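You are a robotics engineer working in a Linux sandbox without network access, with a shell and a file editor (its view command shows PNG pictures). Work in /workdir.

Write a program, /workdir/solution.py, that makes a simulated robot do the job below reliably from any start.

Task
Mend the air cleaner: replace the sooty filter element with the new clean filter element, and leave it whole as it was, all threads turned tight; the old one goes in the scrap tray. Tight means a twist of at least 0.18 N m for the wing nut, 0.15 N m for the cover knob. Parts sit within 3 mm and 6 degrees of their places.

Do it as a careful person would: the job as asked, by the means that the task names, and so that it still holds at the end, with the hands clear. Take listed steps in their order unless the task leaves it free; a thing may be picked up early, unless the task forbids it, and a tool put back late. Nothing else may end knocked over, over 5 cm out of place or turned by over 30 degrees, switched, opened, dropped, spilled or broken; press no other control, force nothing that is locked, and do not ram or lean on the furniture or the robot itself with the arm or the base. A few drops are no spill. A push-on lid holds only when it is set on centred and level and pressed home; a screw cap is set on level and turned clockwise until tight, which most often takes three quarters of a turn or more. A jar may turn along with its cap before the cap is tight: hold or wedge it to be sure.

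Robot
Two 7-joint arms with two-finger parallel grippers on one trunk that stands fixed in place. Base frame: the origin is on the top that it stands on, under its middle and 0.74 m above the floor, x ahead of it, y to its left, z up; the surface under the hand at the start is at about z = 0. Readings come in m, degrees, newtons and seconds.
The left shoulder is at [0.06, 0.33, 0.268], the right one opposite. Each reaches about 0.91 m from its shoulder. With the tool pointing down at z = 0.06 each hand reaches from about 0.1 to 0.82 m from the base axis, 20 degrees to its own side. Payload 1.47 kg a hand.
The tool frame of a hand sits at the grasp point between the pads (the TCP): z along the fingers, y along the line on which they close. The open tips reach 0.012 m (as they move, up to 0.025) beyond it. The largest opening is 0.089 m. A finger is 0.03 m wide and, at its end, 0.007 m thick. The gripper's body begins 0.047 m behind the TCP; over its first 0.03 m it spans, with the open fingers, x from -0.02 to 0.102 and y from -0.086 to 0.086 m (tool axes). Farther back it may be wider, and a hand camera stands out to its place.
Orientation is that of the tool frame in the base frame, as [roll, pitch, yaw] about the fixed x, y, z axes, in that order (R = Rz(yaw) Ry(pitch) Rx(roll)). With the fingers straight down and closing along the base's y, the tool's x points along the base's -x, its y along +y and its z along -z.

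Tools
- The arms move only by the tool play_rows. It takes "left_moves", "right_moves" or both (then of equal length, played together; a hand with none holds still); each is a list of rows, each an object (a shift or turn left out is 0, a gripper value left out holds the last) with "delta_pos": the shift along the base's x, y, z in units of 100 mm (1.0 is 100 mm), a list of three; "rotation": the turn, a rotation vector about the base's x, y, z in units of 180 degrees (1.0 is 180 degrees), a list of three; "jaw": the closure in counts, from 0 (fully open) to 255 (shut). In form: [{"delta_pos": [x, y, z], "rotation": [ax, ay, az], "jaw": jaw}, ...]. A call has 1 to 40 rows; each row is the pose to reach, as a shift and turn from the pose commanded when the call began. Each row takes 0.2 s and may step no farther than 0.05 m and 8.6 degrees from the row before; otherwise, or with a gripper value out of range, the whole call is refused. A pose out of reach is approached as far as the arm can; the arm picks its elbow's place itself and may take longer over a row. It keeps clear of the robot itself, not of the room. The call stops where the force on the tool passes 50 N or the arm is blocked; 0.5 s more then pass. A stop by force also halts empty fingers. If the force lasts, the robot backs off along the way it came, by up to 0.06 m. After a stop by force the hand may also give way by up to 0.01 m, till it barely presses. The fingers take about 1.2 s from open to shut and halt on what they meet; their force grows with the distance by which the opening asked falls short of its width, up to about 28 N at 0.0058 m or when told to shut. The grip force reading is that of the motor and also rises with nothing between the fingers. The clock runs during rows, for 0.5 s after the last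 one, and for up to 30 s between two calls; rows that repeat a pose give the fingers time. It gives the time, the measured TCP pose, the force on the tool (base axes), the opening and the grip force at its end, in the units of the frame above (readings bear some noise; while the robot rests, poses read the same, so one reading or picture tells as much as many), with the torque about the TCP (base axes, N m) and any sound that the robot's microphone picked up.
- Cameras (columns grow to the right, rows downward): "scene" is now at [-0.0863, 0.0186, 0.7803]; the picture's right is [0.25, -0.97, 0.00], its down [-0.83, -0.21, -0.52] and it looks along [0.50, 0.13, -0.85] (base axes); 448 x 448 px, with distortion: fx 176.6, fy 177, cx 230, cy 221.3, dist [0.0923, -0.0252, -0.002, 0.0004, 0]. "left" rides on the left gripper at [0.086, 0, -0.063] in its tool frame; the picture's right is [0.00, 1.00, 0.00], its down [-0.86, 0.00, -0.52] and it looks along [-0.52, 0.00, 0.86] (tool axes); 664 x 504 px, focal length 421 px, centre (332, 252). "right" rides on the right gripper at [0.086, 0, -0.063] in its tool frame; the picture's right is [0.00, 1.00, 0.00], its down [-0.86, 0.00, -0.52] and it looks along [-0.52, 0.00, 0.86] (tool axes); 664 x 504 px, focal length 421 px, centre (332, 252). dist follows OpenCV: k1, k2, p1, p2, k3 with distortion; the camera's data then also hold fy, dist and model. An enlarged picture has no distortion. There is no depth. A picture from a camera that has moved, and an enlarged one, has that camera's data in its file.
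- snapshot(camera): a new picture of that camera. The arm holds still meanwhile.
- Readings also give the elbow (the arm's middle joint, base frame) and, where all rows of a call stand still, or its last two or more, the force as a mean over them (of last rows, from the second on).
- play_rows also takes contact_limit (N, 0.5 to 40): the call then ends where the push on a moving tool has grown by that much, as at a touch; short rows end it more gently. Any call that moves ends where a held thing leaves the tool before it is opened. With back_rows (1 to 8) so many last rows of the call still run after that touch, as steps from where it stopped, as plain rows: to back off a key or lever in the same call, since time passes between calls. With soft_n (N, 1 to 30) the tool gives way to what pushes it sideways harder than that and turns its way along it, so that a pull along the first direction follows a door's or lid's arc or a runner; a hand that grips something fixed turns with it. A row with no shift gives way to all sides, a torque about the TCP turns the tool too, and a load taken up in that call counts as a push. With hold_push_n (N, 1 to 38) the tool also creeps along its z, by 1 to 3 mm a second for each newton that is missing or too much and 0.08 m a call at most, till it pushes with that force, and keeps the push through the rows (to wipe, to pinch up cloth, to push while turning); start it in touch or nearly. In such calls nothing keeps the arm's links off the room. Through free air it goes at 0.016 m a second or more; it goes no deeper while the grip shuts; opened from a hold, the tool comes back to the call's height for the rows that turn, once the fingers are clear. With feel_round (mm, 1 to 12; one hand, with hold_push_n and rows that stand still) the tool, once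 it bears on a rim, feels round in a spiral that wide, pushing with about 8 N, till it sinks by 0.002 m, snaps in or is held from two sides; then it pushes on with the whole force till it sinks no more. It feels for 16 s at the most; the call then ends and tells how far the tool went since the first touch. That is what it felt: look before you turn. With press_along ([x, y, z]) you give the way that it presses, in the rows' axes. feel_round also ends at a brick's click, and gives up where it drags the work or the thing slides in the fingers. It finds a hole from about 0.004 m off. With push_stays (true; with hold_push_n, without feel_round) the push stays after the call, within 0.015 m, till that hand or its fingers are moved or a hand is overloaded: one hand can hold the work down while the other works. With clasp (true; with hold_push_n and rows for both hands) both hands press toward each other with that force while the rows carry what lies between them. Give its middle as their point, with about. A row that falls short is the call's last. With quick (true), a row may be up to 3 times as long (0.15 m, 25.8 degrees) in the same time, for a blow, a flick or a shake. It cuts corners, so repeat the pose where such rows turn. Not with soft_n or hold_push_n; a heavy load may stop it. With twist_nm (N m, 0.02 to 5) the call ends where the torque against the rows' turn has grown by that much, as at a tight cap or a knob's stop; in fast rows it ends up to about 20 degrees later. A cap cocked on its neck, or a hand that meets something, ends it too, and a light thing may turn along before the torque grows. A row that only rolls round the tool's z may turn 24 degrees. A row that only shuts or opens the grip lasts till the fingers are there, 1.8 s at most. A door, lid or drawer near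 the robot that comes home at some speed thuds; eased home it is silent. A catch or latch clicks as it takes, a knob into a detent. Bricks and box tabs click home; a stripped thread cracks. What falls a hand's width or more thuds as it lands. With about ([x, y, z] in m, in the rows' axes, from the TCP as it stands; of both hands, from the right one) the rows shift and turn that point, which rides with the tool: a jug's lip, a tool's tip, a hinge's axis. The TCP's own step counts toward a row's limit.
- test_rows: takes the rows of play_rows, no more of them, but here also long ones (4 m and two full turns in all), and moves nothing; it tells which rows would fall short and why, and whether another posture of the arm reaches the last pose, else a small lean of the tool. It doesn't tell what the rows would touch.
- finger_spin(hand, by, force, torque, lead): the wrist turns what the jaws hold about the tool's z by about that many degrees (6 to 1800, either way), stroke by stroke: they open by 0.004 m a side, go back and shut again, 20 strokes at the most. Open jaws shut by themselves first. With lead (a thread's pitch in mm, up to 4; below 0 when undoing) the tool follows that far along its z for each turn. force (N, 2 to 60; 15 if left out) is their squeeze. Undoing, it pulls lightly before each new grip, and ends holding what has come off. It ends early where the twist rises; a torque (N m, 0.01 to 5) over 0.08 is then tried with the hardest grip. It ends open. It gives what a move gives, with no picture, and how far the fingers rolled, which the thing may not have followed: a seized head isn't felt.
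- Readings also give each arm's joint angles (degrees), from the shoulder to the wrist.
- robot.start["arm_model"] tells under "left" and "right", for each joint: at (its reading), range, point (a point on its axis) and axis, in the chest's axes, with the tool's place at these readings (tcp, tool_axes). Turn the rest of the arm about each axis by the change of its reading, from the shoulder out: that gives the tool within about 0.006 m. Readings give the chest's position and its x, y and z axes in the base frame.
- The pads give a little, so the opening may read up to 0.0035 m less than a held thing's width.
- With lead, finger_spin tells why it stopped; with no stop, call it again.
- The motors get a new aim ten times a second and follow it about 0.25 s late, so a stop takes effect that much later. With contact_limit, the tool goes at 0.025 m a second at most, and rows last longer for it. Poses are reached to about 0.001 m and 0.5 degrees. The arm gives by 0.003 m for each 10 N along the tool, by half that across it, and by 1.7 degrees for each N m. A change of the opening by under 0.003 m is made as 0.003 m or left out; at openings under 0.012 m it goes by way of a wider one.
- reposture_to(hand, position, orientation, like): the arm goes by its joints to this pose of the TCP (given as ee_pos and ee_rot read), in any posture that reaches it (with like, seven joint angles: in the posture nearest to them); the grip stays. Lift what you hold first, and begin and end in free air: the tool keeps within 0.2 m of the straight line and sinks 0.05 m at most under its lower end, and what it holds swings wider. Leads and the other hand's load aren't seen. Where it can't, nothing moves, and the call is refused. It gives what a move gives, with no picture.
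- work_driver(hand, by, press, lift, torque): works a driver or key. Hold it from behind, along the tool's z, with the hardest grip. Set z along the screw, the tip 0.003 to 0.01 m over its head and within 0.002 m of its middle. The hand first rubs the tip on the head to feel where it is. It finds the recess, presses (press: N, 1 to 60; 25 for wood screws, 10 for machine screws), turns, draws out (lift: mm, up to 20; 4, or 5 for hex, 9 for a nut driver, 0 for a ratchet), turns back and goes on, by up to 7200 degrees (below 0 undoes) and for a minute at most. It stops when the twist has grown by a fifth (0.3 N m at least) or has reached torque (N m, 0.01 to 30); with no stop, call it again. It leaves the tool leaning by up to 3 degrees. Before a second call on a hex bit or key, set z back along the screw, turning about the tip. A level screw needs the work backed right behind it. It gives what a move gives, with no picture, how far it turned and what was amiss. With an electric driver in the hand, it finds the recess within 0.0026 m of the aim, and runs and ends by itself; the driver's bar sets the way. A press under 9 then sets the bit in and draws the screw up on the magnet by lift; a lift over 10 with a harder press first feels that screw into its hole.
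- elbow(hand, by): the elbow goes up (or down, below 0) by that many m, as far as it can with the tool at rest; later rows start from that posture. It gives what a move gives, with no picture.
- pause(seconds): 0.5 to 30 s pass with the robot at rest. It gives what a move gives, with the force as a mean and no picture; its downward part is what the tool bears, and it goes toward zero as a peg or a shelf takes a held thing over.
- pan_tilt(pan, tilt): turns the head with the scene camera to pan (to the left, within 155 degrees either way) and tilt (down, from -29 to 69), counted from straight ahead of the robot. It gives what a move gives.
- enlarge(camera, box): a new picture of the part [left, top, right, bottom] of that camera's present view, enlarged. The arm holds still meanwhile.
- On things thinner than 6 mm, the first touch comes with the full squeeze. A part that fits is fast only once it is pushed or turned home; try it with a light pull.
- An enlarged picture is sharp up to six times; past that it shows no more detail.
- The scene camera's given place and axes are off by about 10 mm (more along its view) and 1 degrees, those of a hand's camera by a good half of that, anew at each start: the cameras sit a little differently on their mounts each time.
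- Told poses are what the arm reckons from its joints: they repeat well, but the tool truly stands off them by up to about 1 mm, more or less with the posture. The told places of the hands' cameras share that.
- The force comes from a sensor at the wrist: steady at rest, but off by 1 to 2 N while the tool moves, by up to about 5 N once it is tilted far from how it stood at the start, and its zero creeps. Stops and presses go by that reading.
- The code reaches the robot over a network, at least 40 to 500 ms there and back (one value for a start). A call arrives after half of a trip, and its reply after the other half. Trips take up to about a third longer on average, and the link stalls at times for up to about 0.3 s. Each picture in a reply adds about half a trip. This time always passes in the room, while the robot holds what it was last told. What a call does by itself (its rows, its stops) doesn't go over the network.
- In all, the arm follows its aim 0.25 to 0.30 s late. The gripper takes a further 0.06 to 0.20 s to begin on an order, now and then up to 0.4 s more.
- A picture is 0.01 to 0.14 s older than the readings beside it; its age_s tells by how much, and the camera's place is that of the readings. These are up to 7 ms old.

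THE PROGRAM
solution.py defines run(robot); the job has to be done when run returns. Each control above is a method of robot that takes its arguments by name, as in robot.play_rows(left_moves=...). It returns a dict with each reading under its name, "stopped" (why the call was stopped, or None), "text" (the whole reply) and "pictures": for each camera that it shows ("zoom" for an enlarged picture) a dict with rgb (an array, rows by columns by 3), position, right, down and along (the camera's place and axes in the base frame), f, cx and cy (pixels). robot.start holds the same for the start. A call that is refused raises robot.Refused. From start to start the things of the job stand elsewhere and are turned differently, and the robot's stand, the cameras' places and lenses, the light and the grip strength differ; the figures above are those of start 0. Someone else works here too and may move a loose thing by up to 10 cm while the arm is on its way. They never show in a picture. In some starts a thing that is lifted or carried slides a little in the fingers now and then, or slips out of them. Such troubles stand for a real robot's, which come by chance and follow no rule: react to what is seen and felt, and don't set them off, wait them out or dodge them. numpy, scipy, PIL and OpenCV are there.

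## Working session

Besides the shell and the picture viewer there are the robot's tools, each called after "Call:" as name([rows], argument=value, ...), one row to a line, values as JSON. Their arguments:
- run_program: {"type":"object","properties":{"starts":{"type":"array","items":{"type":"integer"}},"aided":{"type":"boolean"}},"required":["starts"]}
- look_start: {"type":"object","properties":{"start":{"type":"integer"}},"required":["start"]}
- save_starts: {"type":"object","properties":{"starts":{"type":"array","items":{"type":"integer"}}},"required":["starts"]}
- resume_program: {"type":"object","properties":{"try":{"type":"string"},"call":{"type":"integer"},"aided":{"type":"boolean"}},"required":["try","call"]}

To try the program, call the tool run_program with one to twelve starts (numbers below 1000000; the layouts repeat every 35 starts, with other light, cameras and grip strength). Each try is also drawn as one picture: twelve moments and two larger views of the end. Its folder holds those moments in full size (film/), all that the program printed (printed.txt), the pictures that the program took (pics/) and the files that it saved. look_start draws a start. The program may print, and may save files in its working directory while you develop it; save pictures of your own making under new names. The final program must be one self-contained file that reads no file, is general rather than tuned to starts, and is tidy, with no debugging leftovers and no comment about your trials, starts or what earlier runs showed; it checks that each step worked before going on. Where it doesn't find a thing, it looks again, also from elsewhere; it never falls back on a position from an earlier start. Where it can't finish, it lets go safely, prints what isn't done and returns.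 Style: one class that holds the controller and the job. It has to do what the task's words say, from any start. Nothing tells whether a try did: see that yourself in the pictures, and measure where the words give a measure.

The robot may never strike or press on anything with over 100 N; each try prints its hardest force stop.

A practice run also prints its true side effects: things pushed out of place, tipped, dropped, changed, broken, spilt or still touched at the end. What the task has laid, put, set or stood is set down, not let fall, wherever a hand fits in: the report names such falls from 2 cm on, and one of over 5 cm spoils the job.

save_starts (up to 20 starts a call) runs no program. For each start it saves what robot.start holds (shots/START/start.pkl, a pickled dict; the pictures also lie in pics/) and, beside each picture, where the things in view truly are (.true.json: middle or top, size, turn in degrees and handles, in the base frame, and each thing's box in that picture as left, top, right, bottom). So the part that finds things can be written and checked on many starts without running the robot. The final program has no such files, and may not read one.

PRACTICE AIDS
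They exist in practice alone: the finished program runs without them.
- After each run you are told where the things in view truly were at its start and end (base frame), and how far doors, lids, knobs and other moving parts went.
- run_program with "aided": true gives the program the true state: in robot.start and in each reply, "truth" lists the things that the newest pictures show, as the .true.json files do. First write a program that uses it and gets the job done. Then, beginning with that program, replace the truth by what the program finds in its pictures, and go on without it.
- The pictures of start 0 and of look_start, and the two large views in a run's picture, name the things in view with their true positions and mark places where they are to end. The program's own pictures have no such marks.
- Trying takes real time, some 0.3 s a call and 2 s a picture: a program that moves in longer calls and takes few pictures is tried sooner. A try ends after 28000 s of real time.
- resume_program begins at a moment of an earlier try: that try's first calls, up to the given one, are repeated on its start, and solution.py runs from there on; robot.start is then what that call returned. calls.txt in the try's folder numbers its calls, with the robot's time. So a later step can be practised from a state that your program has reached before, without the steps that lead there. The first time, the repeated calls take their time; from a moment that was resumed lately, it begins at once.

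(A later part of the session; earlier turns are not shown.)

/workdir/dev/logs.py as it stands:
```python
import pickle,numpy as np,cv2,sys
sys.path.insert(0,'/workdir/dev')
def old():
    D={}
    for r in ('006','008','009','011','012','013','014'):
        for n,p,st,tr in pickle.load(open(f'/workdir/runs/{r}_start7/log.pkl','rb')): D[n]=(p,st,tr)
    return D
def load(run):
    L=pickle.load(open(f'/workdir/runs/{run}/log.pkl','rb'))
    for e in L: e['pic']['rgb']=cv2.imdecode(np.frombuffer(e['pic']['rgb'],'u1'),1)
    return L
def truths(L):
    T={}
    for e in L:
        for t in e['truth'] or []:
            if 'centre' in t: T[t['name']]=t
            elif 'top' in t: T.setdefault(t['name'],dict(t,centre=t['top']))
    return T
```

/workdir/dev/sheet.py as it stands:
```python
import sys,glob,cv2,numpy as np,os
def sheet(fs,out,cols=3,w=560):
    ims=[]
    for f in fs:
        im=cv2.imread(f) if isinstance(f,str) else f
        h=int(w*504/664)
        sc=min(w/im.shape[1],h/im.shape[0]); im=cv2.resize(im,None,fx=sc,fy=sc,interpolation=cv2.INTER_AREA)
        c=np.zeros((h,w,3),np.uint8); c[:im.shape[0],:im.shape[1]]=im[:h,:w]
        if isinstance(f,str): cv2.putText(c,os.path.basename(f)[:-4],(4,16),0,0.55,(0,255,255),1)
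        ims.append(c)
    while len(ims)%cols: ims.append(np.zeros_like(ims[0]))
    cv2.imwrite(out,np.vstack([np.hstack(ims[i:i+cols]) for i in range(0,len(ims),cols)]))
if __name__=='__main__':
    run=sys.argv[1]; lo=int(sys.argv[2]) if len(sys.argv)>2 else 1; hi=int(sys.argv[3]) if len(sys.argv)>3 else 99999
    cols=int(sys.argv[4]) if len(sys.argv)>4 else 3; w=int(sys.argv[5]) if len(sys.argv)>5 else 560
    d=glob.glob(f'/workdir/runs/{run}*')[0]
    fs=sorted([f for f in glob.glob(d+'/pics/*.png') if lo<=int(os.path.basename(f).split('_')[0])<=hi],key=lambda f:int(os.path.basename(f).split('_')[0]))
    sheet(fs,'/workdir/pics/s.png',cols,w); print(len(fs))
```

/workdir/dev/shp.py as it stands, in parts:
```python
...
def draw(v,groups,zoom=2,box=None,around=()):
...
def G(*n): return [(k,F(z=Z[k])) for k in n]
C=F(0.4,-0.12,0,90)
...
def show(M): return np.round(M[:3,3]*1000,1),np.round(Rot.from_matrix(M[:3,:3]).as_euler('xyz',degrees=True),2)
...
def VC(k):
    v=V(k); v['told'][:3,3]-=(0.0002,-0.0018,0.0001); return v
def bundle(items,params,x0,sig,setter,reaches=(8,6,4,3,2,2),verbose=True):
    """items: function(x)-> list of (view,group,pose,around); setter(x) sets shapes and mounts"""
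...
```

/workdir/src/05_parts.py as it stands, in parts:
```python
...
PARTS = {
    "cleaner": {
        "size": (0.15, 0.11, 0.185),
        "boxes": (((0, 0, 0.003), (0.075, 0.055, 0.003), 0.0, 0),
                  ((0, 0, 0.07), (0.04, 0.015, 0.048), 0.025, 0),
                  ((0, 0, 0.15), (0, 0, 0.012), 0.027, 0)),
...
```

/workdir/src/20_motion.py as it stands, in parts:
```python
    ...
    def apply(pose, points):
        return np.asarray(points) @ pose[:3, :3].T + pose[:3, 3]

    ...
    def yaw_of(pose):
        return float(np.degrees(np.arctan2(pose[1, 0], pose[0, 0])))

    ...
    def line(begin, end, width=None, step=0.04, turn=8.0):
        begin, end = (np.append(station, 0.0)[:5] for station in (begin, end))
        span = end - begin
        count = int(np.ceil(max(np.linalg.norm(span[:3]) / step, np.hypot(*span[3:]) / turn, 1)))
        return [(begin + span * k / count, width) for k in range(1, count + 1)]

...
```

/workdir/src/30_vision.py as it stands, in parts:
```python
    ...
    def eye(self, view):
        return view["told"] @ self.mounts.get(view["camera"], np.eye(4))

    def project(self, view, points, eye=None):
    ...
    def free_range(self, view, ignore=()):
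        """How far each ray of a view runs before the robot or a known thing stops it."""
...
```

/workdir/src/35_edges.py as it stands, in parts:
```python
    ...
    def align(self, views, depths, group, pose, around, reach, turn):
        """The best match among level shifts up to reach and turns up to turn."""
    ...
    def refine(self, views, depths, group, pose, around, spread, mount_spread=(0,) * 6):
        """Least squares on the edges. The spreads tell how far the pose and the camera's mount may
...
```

View /workdir/pics/s.png

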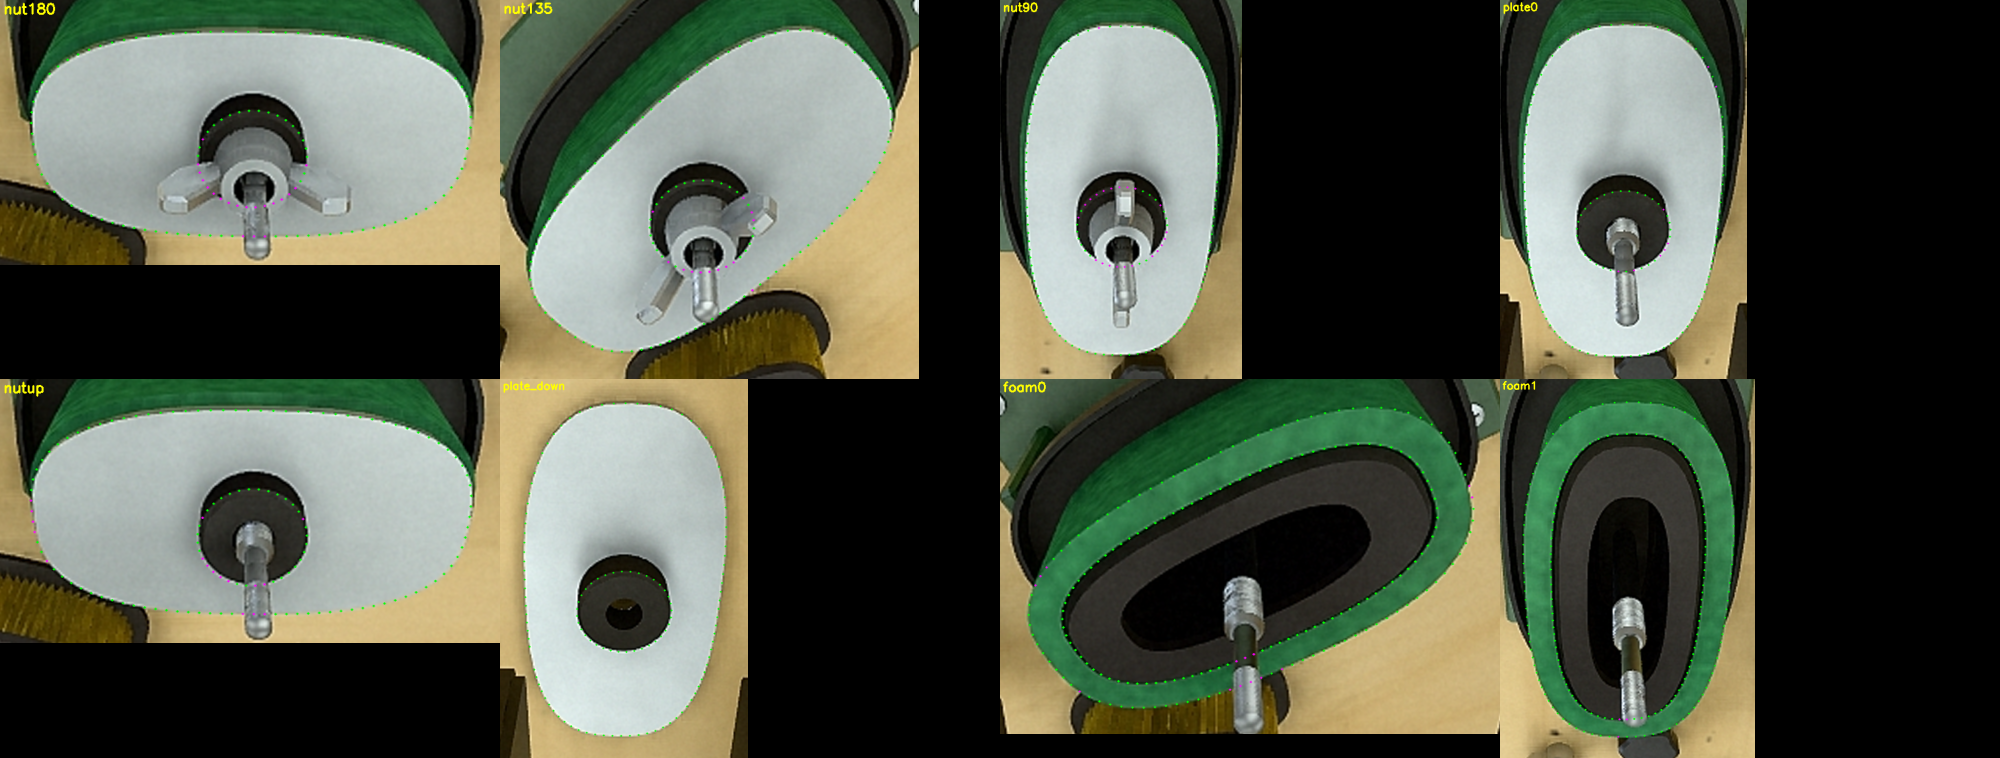

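```bash
cd /workdir/dev && cat >> shp.py <<'E'
MOUNT=[-0.0070,0.0055,-0.0088,-0.4158,0.7981,0.1558]
j.mounts['right']=F(*MOUNT); C=C@F(-0.0006,-0.0012,0,0.03)
def rect(v,pose,z,half=0.1,res=0.00025):
    xs=np.arange(-half,half,res); X,Y=np.meshgrid(xs,-xs); px=j.project(v,j.apply(pose,np.stack([X,Y,X*0+z],-1)))
    im=cv2.remap(v['raw'][:,:,::-1].copy(),px,None,cv2.INTER_CUBIC); ov=im.copy()
    for g in np.arange(-half,half,0.01):
        k=int(round((g+half)/res)); c=(0,255,255) if abs(round(g*100))%5==0 else (255,255,255)
        cv2.line(ov,(k,0),(k,len(xs)),c,1); cv2.line(ov,(0,k),(len(xs),k),c,1)
    return cv2.addWeighted(im,0.7,ov,0.3,0)
E
cat > t2.py <<'E'
from shp import *
ims=[rect(VC('a'),C,0.005),rect(VC('base0'),C,0.005),rect(VC('base0'),C,0.083),rect(VC('a'),C,0.128),rect(VC('a'),C,0.185,0.025,0.0000625),rect(VC('cover_noknob'),C,0.167,0.05,0.000125)]
cv2.imwrite('/workdir/pics/s.png',cv2.resize(np.vstack([np.hstack(ims[:3]),np.hstack(ims[3:])]),None,fx=0.8,fy=0.8,interpolation=cv2.INTER_AREA))
E
python t2.py
```

```text
(no output)
```

View /workdir/pics/s.png

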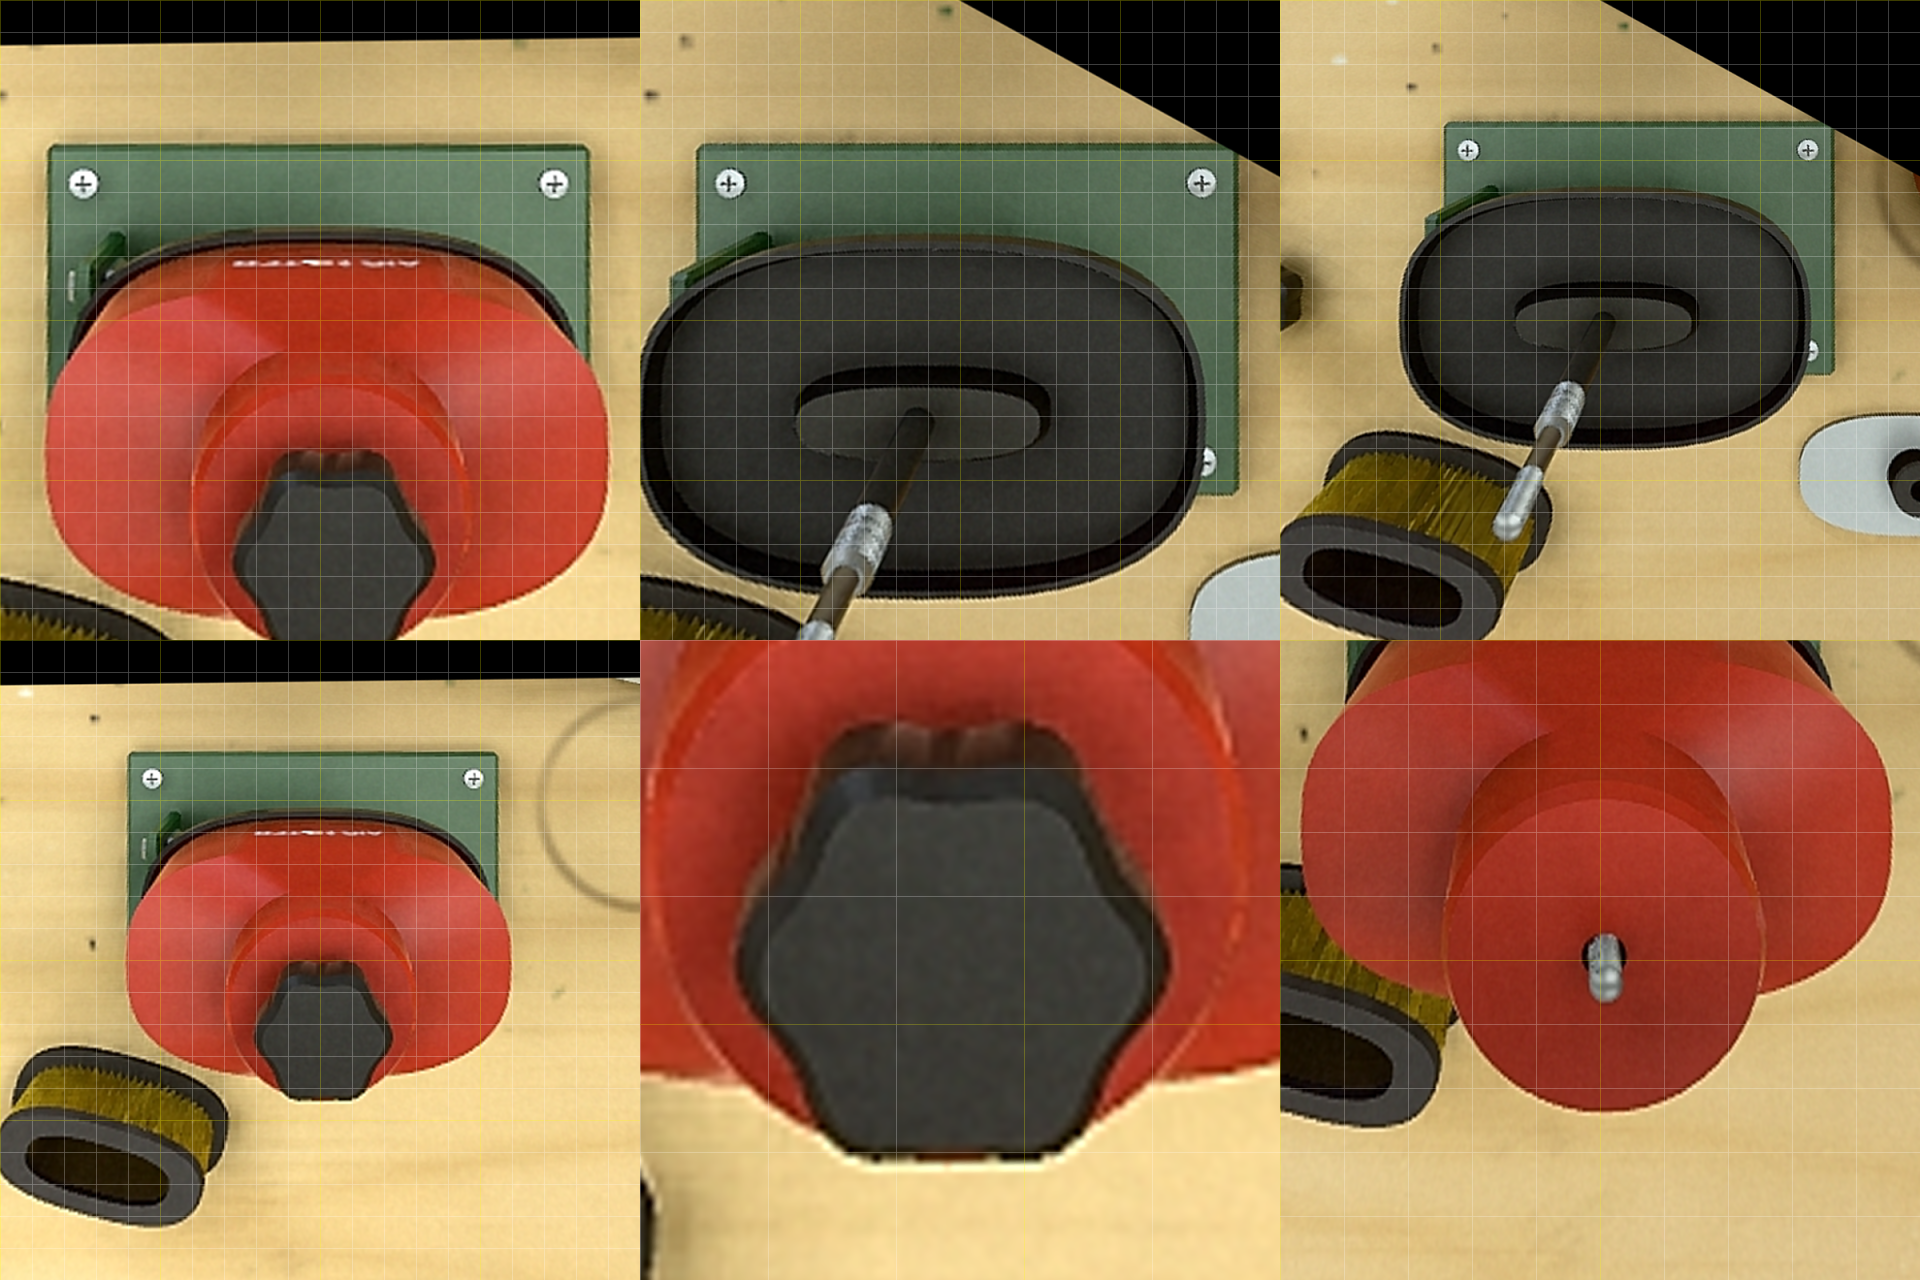

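```bash
cd /workdir/dev && cat > t2.py <<'E'
from shp import *
P=dict(mx=(MOUNT[0],.003),my=(MOUNT[1],.003),mz=(MOUNT[2],.003),myaw=(MOUNT[3],.5),mp=(MOUNT[4],.5),mr=(MOUNT[5],.5),cx=(0,.001),cy=(0,.001),cyaw=(0,.2),
 ba=(0.085,.002),bb=(0.055,.002),bz=(0.005,.002),sx=(0.0735,.002),sy=(0.0425,.002),sz=(0.008,.002),sr=(0.0045,.001),
 ra=(0.064,.002),rb=(0.04,.002),rz=(0.083,.002),rz0=(0.075,.002),rw=(0.003,.001),
 ia=(0.0275,.002),ib=(0.009,.002),iz=(0.083,.002),ia0=(0.029,.002),ib0=(0.0105,.002),
 ca=(0.06,.001),cb=(0.036,.001),cz=(0.05,.003),b0=(0.027,.002),b0z=(0.072,.004),b1=(0.027,.002),b1z=(0.086,.002),b2=(0.0248,.002),ch=(0.0035,.001),
 k0=(0.016,.001),k1=(0.016,.001),k1z=(0.0155,.002),k2=(0.0145,.001),kl=(0.06,.02),pz=(0.003,.001),kx=(0,.002),ky=(0,.002),kyaw=(0,3),cdx=(0,.002),cdy=(0,.002),cdyaw=(0,1),px=(0.0014,.001),py=(-0.0005,.001),pyaw=(0,1))
names=list(P)
class N: pass
def ns(x):
    p=N(); p.__dict__.update(zip(names,x)); return p
def setter(x):
    p=ns(x); j.mounts['right']=F(*x[:6])
    S.PARTS['cleaner']['solids']=({"rings":((p.bz,p.ba,p.bb,60),)},
      *({"rings":((p.sz,p.sr,p.sr,2),),'at':(a*p.sx,b*p.sy)} for a in(1,-1) for b in (1,-1)),
      {"rings":((p.rz0,p.ra,p.rb,2.7),)},{"rings":((0.078,p.ra-p.rw,p.rb-p.rw,2.7),)},{"rings":((p.rz,p.ra,p.rb,2.7),),'hole':(p.ra-p.rw,p.rb-p.rw,2.7)},{"rings":((0.078,p.ia0,p.ib0,2.7),(p.iz,p.ia,p.ib,2.7))})
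    S.PARTS['cover']['solids']=({"rings":((0,p.ca,p.cb,2.7),(p.cz,p.ca,p.cb,2.7),(p.b0z,p.b0,p.b0,2),(p.b1z,p.b1,p.b1,2),(0.089,p.b2,p.b2,2))},)
    S.PARTS['knob']['solids']=({"rings":((0,p.k0,p.k0,2),(p.k1z,p.k1,p.k1,2),(0.018,p.k2,p.k2,2)),'lobes':p.kl},)
    S.PARTS['plate']['solids']=({"rings":((p.pz,0.05,0.026,2.7),)},{"rings":((p.pz,0.012,0.012,2),(0.013,0.012,0.012,2),)})
    S.PARTS['sleeve']['solids']=({"rings":((0,0.052,0.028,2.7),(0.041,0.052,0.028,2.7),),'hole':(0.0446,0.0207,2.7)},)
W={k:VC(k) for k in 'a b knob_in_hand cover_noknob cover_noknob2 nut180 nut135 nut90 plate0 foam0 base0 base1 knob_down cover_down plate_down'.split()}
def items(x):
    p=ns(x); c=C@F(p.cx,p.cy,0,p.cyaw); I=np.eye(4)
    return ([(W[k],G('cleaner','cover','knob'),c,()) for k in('a','b')]+[(W[k],G('cleaner','cover'),c,()) for k in('knob_in_hand','cover_noknob','cover_noknob2')]
      +[(W[k],G('cleaner','sleeve','plate'),c,()) for k in('nut180','nut135','nut90','plate0')]+[(W['foam0'],G('cleaner','sleeve'),c,[('old element',c@F(z=0.078))])]+[(W[k],G('cleaner'),c,()) for k in('base0','base1')]
      +[(W['knob_down'],[('knob',I)],F(0.421+p.kx,-0.2805+p.ky,0,116+p.kyaw),()),(W['cover_down'],[('cover',I)],F(0.361+p.cdx,0.0595+p.cdy,0,90+p.cdyaw),()),(W['plate_down'],[('plate',I)],F(0.499+p.px,p.py,0,89+p.pyaw),())])
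x=bundle(items,names,[P[k][0] for k in names],[P[k][1] for k in names],setter,(6,5,4,3,3,2,2))
sheet([draw(v,[(g,p)],3,'auto',a) for v,g,p,a in items(x)[::1]],'/workdir/pics/s.png',4,500)
E
time python t2.py
```

```text
inliers 6090 of 7743 rms 0.555
  mx=-0.0067±0.0003  my=0.0051±0.0001  mz=-0.0091±0.0001  myaw=-0.5342±0.1517  mp=0.7349±0.0926  mr=0.0604±0.0228  cx=0.0002±0.0000  cy=0.0000±0.0000  cyaw=0.0341±0.1760  ba=0.0851±0.0001  bb=0.0550±0.0001  bz=0.0042±0.0003  sx=0.0729±0.0001  sy=0.0430±0.0001  sz=0.0083±0.0003  sr=0.0042±0.0000  ra=0.0640±0.0000  rb=0.0400±0.0000  rz=0.0842±0.0001  rz0=0.0759±0.0002  rw=0.0019±0.0000  ia=0.0269±0.0003  ib=0.0081±0.0001  iz=0.0853±0.0003  ia0=0.0288±0.0002  ib0=0.0104±0.0001  ca=0.0596±0.0001  cb=0.0358±0.0001  cz=0.0529±0.0001  b0=0.0271±0.0001  b0z=0.0662±0.0003  b1=0.0261±0.0000  b1z=0.0860±0.0001  b2=0.0246±0.0000  ch=0.0035±0.0010  k0=0.0143±0.0001  k1=0.0160±0.0001  k1z=0.0180±0.0001  k2=0.0160±0.0001  kl=0.0650±0.0033  pz=0.0037±0.0001  kx=-0.0007±0.0001  ky=-0.0002±0.0001  kyaw=0.4287±0.7594  cdx=0.0008±0.0001  cdy=0.0003±0.0001  cdyaw=-0.1802±0.2755  px=0.0016±0.0001  py=-0.0004±0.0001  pyaw=0.3876±0.2683
real	0m9.154s
user	0m9.367s
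sys	0m0.757s
```

View /workdir/pics/s.png

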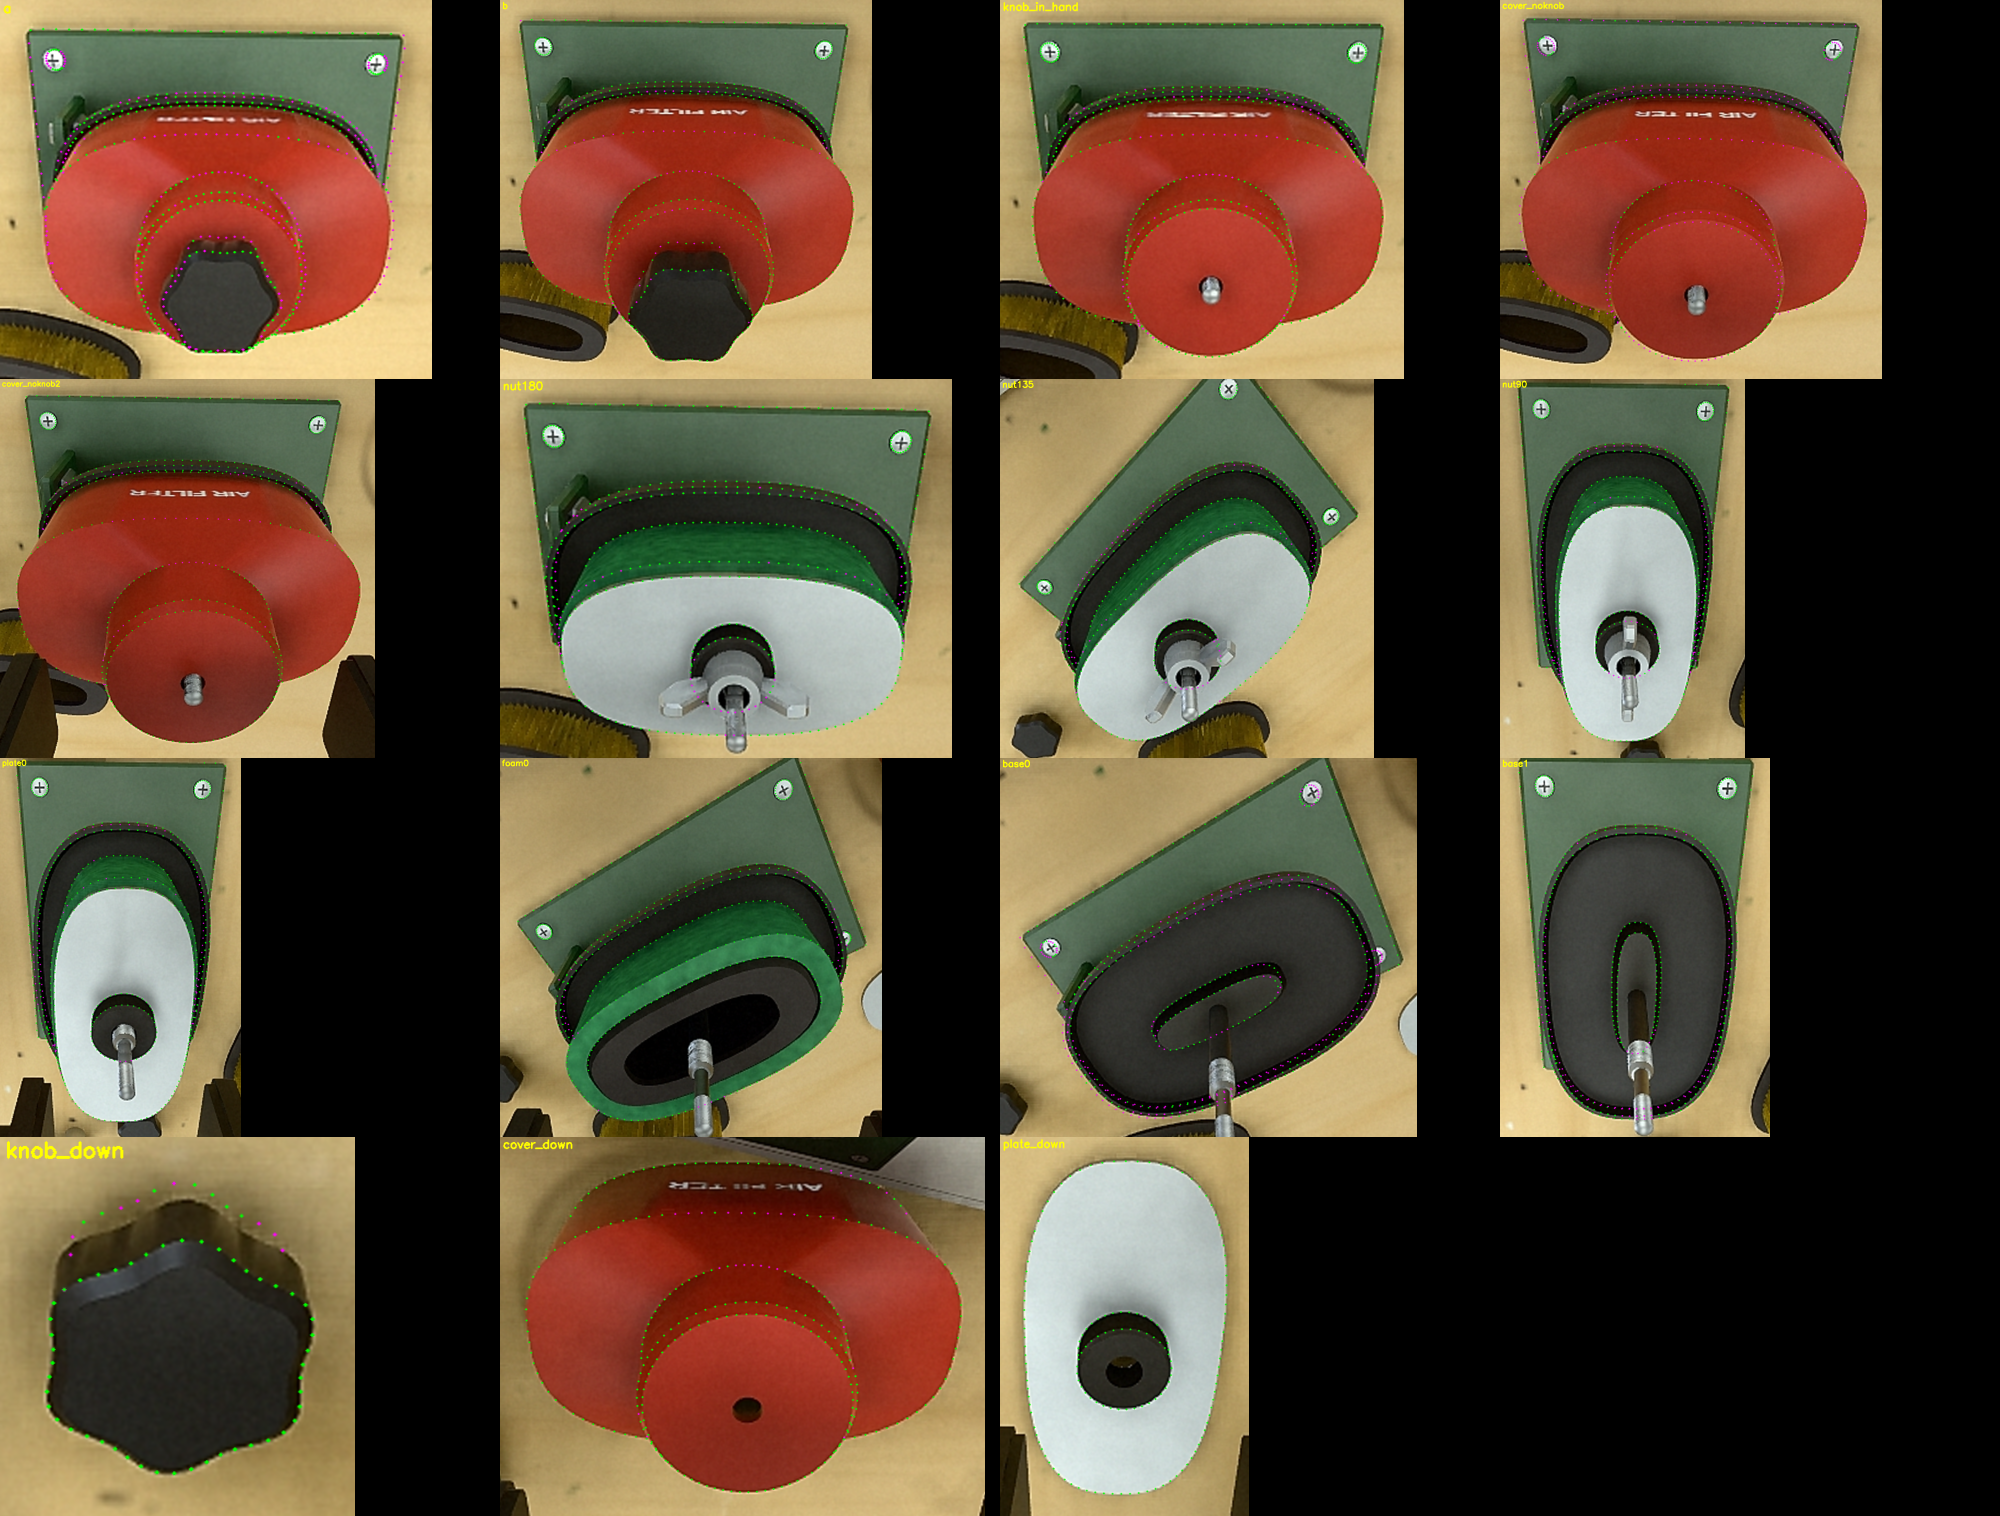

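```bash
cd /workdir/dev && cat > t3.py <<'E'
exec(open('t2.py').read().split('x=bundle')[0])
x=bundle(items,names,[P[k][0] for k in names],[P[k][1] for k in names],setter,(6,5,4,3,3,2,2),False)
c=items(x)[0][2]
L=[(k,G('cleaner','cover','knob')) for k in('a','b','c','e','done')]+[(k,G('cleaner','cover')) for k in('knob_in_hand','cover_noknob','cover_noknob2','cover_grip','knobover','knobon','coverin')]+[(k,G('cleaner','sleeve','plate')) for k in('nut180','nut135','nut90','plate0','nutup','nutgrip','nutopen','plategrip','plateplaced','nutover','nuton','nutdone')]+[(k,G('cleaner','sleeve')) for k in('foam0','foam1','foam2','foamplaced')]+[(k,G('cleaner')) for k in('base0','base1','old0','newplaced')]
for k,g in L:
    v=VC(k); d=[j.free_range(v)]
    p,sh=j.refine([v],d,g,c,(),(0.003,0.003,0.003,1,1,1))
    t=v['told']@np.linalg.inv(NOM); st=D[k][1]
    top=np.array([0,0,0.15]); dd=(j.apply(p,top)-j.apply(c,top))*1000
    rv=np.degrees(Rot.from_matrix(p[:3,:3]@c[:3,:3].T).as_rotvec())
    tz=t[:3,2]; tilt=np.degrees([tz[1],-tz[0]])
    print(f'{k:14s}',np.round(dd,1),np.round(rv,2),round(sh,2),'| read-cmd',np.round((t[:2,3]-(0.4,-0.12))*1000,1),np.round(tilt,2),round(t[2,3],3),round(j.yaw_of(t)),np.round(st['right_joint angles']))
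E
python t3.py
```

```text
a              [ 0.3 -0.8 -0.2] [-0.11  0.06  0.01] 0.86 | read-cmd [-0.2 -0.2] [-0.22  0.06] 0.32 180 [ 105.  -34.  -56.  116.  -28.   85. -123.]
b              [ 0.2  0.  -0.1] [ 0.07 -0.07  0.05] 0.87 | read-cmd [0.4 0.1] [-0.25  0.1 ] 0.23 180 [ 106.  -34.  -63.  129.  -32.   72. -122.]
c              [ 0.2  0.3 -0.1] [ 0.06 -0.1   0.03] 0.85 | read-cmd [ 0.  -0.7] [0.1  0.17] 0.194 -180 [ 107.  -33.  -68.  133.  -33.   65. -122.]
e              [0.1 0.2 0.1] [ 0.06 -0.01  0.08] 0.82 | read-cmd [-0.1 -0.3] [0.17 0.1 ] 0.194 -180 [ 107.  -33.  -67.  133.  -33.   65. -122.]
done           [ 0.1  1.  -0.3] [-0.25 -0.04  0.04] 0.79 | read-cmd [-0.4 -0.5] [ 0.22 -0.36] 0.266 147 [  58.  -17.  -23.  126.   -7.   68. -109.]
knob_in_hand   [-0.3  0.2 -0.3] [0.03 0.11 0.02] 0.9 | read-cmd [-0.3  0.5] [0.09 0.2 ] 0.263 179 [144. -89. -52. 119. -69. 122. -91.]
cover_noknob   [-0.6  0.7 -0.3] [0.14 0.06 0.11] 0.9 | read-cmd [-0.1  0.2] [-0.4  -0.16] 0.219 -180 [129. -73. -65. 126. -61.  99. -99.]
cover_noknob2  [-0.   0.1  0.1] [0.04 0.07 0.  ] 0.87 | read-cmd [-0.3 -0.8] [0.05 0.42] 0.19 -180 [128. -74. -68. 129. -64.  96. -99.]
cover_grip     [-0.1  0.7 -0. ] [-0.25  0.05 -0.11] 0.88 | read-cmd [-0.5  0.5] [-0.28 -0.31] 0.17 -180 [128. -76. -70. 131. -67.  95. -98.]
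knobover       [0.2 1.1 0.2] [-0.21 -0.06 -0.07] 0.86 | read-cmd [-0.4 -0.2] [-0.07  0.04] 0.208 -180 [ 102.  -29.  -63.  132.  -28.   65. -125.]
knobon         [-0.   0.7  0.2] [-0.27 -0.04 -0.04] 0.84 | read-cmd [-0.1 -0.4] [-0.08  0.07] 0.201 -180 [ 102.  -28.  -64.  132.  -28.   64. -126.]
coverin        [-0.3  1.1  0.6] [-0.38 -0.01 -0.16] 0.85 | read-cmd [-0.1  0.7] [-0.06 -0.25] 0.171 -180 [ 105.  -27.  -68.  136.  -30.   58. -125.]
nut180         [ 0.  0. -0.] [-0.02 -0.1  -0.09] 0.86 | read-cmd [-0.2 -0.2] [-0.01  0.02] 0.231 -180 [ 128.  -70.  -64.  125.  -59.   98. -100.]
nut135         [-0.1  0.2  0.2] [-0.05 -0.19  0.1 ] 0.87 | read-cmd [0.5 0.5] [-0.38  0.11] 0.23 135 [124. -62. -66. 125. -54.  91. -59.]
nut90          [-0.1  0.2  0. ] [-0.1  -0.1   0.06] 0.85 | read-cmd [0.1 0.5] [ 0.15 -0.06] 0.23 90 [119. -54. -67. 127. -48.  84. -18.]
plate0         [-0.  -0.1  0. ] [ 0.   -0.13  0.11] 0.85 | read-cmd [ 0.7 -0.2] [0.25 0.33] 0.209 90 [118. -51. -69. 129. -47.  79. -20.]
nutup          [-0.1  0.2 -0.1] [ 0.07 -0.12  0.09] 0.88 | read-cmd [-0.3  0.2] [-0.15  0.32] 0.226 -180 [ 128.  -69.  -65.  125.  -58.   97. -101.]
nutgrip        [-0.   0.1 -0.1] [-0.07 -0.11 -0.03] 0.85 | read-cmd [ 1.2 -0.3] [-0.03 -0.06] 0.167 90 [120. -55. -75. 133. -54.  76. -17.]
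nutopen        [-0.1 -0.1 -0.2] [ 0.03  0.04 -0.03] 0.85 | read-cmd [ 0.3 -0.9] [ 0.15 -0.19] 0.167 0 [110. -34. -72. 135. -37.  61.  60.]
plategrip      [0.1 0.1 0. ] [-0.   -0.07  0.03] 0.79 | read-cmd [0.2 0.2] [-0.15 -0.01] 0.156 90 [119. -51. -76. 134. -52.  72. -18.]
plateplaced    [-0.1 -0.3  0.8] [ 0.12 -0.34  0.09] 0.78 | read-cmd [-0.  -0.5] [-0.19  0.12] 0.211 90 [ 92. -23. -56. 132. -21.  63. -42.]
nutover        [-0.1 -0.6 -0.8] [ 0.34 -0.3   0.14] 0.81 | read-cmd [0.7 0.8] [0.34 0.08] 0.208 -180 [ 113.  -42.  -69.  130.  -41.   73. -116.]
nuton          [-0.1 -0.2 -0.4] [ 0.19 -0.14  0.14] 0.76 | read-cmd [ 1.  -0.1] [-0.33  0.29] 0.172 -180 [ 115.  -41.  -74.  133.  -43.   68. -115.]
nutdone        [-0.5 -0.3  0. ] [ 0.17 -0.41  0.15] 0.82 | read-cmd [-0.2  0.2] [0.08 0.3 ] 0.236 139 [ 99. -29. -59. 128. -26.  70. -85.]
foam0          [-0.1 -0.2  0.2] [-0.05 -0.04 -0.02] 0.85 | read-cmd [ 0.3 -0.1] [-0.22  0.02] 0.2 150 [122. -60. -70. 129. -55.  86. -75.]
foam1          [ 0.2 -0.1  0.2] [-0.05 -0.2  -0.07] 0.76 | read-cmd [ 0.  -0.7] [-0.39  0.07] 0.199 90 [117. -48. -70. 130. -46.  76. -21.]
foam2          [0.1 0.2 0.5] [ 0.06 -0.22  0.05] 0.76 | read-cmd [0.5 0.3] [ 0.22 -0.22] 0.128 90 [120. -48. -81. 136. -54.  66. -18.]
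foamplaced     [-0.3 -0.2  1.5] [ 0.27 -0.4   0.21] 0.74 | read-cmd [-0.2 -0.3] [ 0.05 -0.1 ] 0.21 90 [ 90. -22. -54. 132. -20.  62. -42.]
base0          [-0.6  1.4  0.5] [ 0.15 -0.09  0.12] 0.79 | read-cmd [-0.5  0.5] [-0.16  0.05] 0.21 150 [102. -29. -63. 131. -28.  66. -95.]
base1          [-0.1  0.1 -0. ] [-0.07 -0.1   0.15] 0.79 | read-cmd [ 0.4 -1.1] [-0.04  0.02] 0.21 90 [ 90. -21. -54. 132. -19.  62. -42.]
old0           [ 0.2 -0.4  0.4] [-0.2  -0.02  0.01] 0.67 | read-cmd [-0.3  0.7] [-0.1  -0.29] 0.21 90 [ 84. -19. -48. 133. -16.  61. -45.]
newplaced      [0.  0.1 0.3] [-0.1  -0.09  0.06] 0.67 | read-cmd [ 0.2 -0.9] [0.04 0.03] 0.21 90 [ 88. -21. -52. 132. -18.  62. -44.]
```

```bash
cd /workdir/dev && cat > t4.py <<'E'
exec(open('t3.py').read().split('L=[')[0])
for k,g in (('base0',G('cleaner')),('basezoom',G('cleaner')),('foam0',G('cleaner','sleeve')),('foamzoom',G('cleaner','sleeve'))):
    v=VC(k)
    if 'zoom' in k:
        v0=VC(k.replace('zoom','0')); print(D[k][0]['f'],D[k][0]['cx'],D[k][0]['cy'],show(np.linalg.inv(v0['told'])@v['told']),D[k][0]['age_s'])
        v['told']=v0['told']@j.mounts['right']@np.linalg.inv(v0['told'])@v['told']@np.linalg.inv(j.mounts['right'])
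    d=[j.free_range(v)]
    p=j.align([v],d,g,c,(),0.003,0)
    p,sh=j.refine([v],d,g,p,(),(0.003,0.003,0,0,0,0)); print(k,(p-c)[:3,3]*1000,sh)
E
python t4.py; cat ../runs/012_start7/calls.txt | tail -30 | cut -c1-200
```

```text
base0 [-0.3165  1.6247  0.    ] 0.7934782608695652
872.7 315.4 398.2 (array([-0.2,  0.2,  0.1]), array([0.01, 0.02, 0.08])) 0.128
basezoom [0.2417 0.0826 0.    ] 0.75
foam0 [-0.017  -0.3108  0.    ] 0.848714069591528
872.7 315.4 398.2 (array([ 0.1,  0.1, -0.1]), array([ 0.  , -0.04,  0.02])) 0.137
foamzoom [ 0.1496 -0.1582  0.    ] 0.8006756756756757
321 421.5 s snapshot
322 422.5 s play_rows
323 423.9 s play_rows
324 423.9 s snapshot
325 425.2 s play_rows
326 426.4 s play_rows
327 426.4 s snapshot
328 428.0 s play_rows
329 429.6 s play_rows
330 431.1 s play_rows
331 432.3 s play_rows
332 433.3 s play_rows
333 433.3 s snapshot
334 435.0 s play_rows
335 437.1 s play_rows
336 437.4 s snapshot
337 437.5 s enlarge
338 439.7 s play_rows
339 439.8 s snapshot
340 440.8 s play_rows
341 440.9 s snapshot
342 442.1 s play_rows
343 443.4 s play_rows
344 444.2 s play_rows
345 444.3 s snapshot
346 445.3 s play_rows
347 446.3 s play_rows
348 447.3 s play_rows
349 448.3 s play_rows
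350 448.4 s snapshot
```

```bash
cd /workdir/dev && sed -i "s/for k in('a','b')\]/for k in('b','c')]/; s/('knob_in_hand','cover_noknob','cover_noknob2')\]/('knob_in_hand','cover_noknob2')]/; s/for k in('base0','base1')\]/for k in('base1',)]/; s/'a b knob_in_hand/'c b knob_in_hand/" t2.py && sed -i "s/k0=(0.016,.001),k1=(0.016,.001),k1z=(0.0155,.002),k2=(0.0145,.001)/k0=(0.016,.0005),k0z=(0.004,.002),k1=(0.016,.0005),k1z=(0.0165,.002),k2=(0.0145,.001),k2z=(0.019,0.001)/; s/((0,p.k0,p.k0,2),(p.k1z,p.k1,p.k1,2),(0.018,p.k2,p.k2,2))/((p.k0z,p.k0,p.k0,2),(p.k1z,p.k1,p.k1,2),(p.k2z,p.k2,p.k2,2))/" t2.py && cat >> t2.py <<'E'
I=items(x)
ims=[draw(v,[(g[-1:],p)],6,'auto',a) for v,g,p,a in (I[0],I[1],I[-3])]
ims+=[cv2.resize(VC(k)['raw'][:,:,::-1][a:a+200,200:460],None,fx=3,fy=3,interpolation=cv2.INTER_CUBIC) for k,a in(('knob_in_hand',260),('nutup',260),('nut_down',130))]
sheet(ims,'/workdir/pics/s.png',3,660)
E
python t2.py
```

```text
inliers 5676 of 6500 rms 0.47
  mx=-0.0066±0.0003  my=0.0047±0.0001  mz=-0.0093±0.0001  myaw=-0.4997±0.1522  mp=0.7049±0.0927  mr=-0.0626±0.0290  cx=0.0002±0.0000  cy=0.0001±0.0000  cyaw=0.0034±0.1764  ba=0.0847±0.0001  bb=0.0548±0.0001  bz=0.0055±0.0003  sx=0.0727±0.0001  sy=0.0428±0.0001  sz=0.0092±0.0003  sr=0.0042±0.0000  ra=0.0639±0.0001  rb=0.0400±0.0000  rz=0.0846±0.0001  rz0=0.0764±0.0002  rw=0.0019±0.0000  ia=0.0265±0.0004  ib=0.0082±0.0001  iz=0.0847±0.0008  ia0=0.0289±0.0003  ib0=0.0104±0.0001  ca=0.0596±0.0001  cb=0.0357±0.0001  cz=0.0532±0.0001  b0=0.0271±0.0001  b0z=0.0663±0.0003  b1=0.0262±0.0000  b1z=0.0860±0.0001  b2=0.0246±0.0000  ch=0.0035±0.0010  k0=0.0160±0.0001  k0z=0.0077±0.0003  k1=0.0160±0.0001  k1z=0.0179±0.0001  k2=0.0141±0.0001  k2z=0.0201±0.0001  kl=0.0653±0.0031  pz=0.0039±0.0001  kx=-0.0006±0.0001  ky=-0.0003±0.0001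  kyaw=0.3686±0.7947  cdx=0.0008±0.0001  cdy=0.0003±0.0001  cdyaw=-0.1992±0.2750  px=0.0016±0.0001  py=-0.0003±0.0001  pyaw=0.3532±0.2686
```

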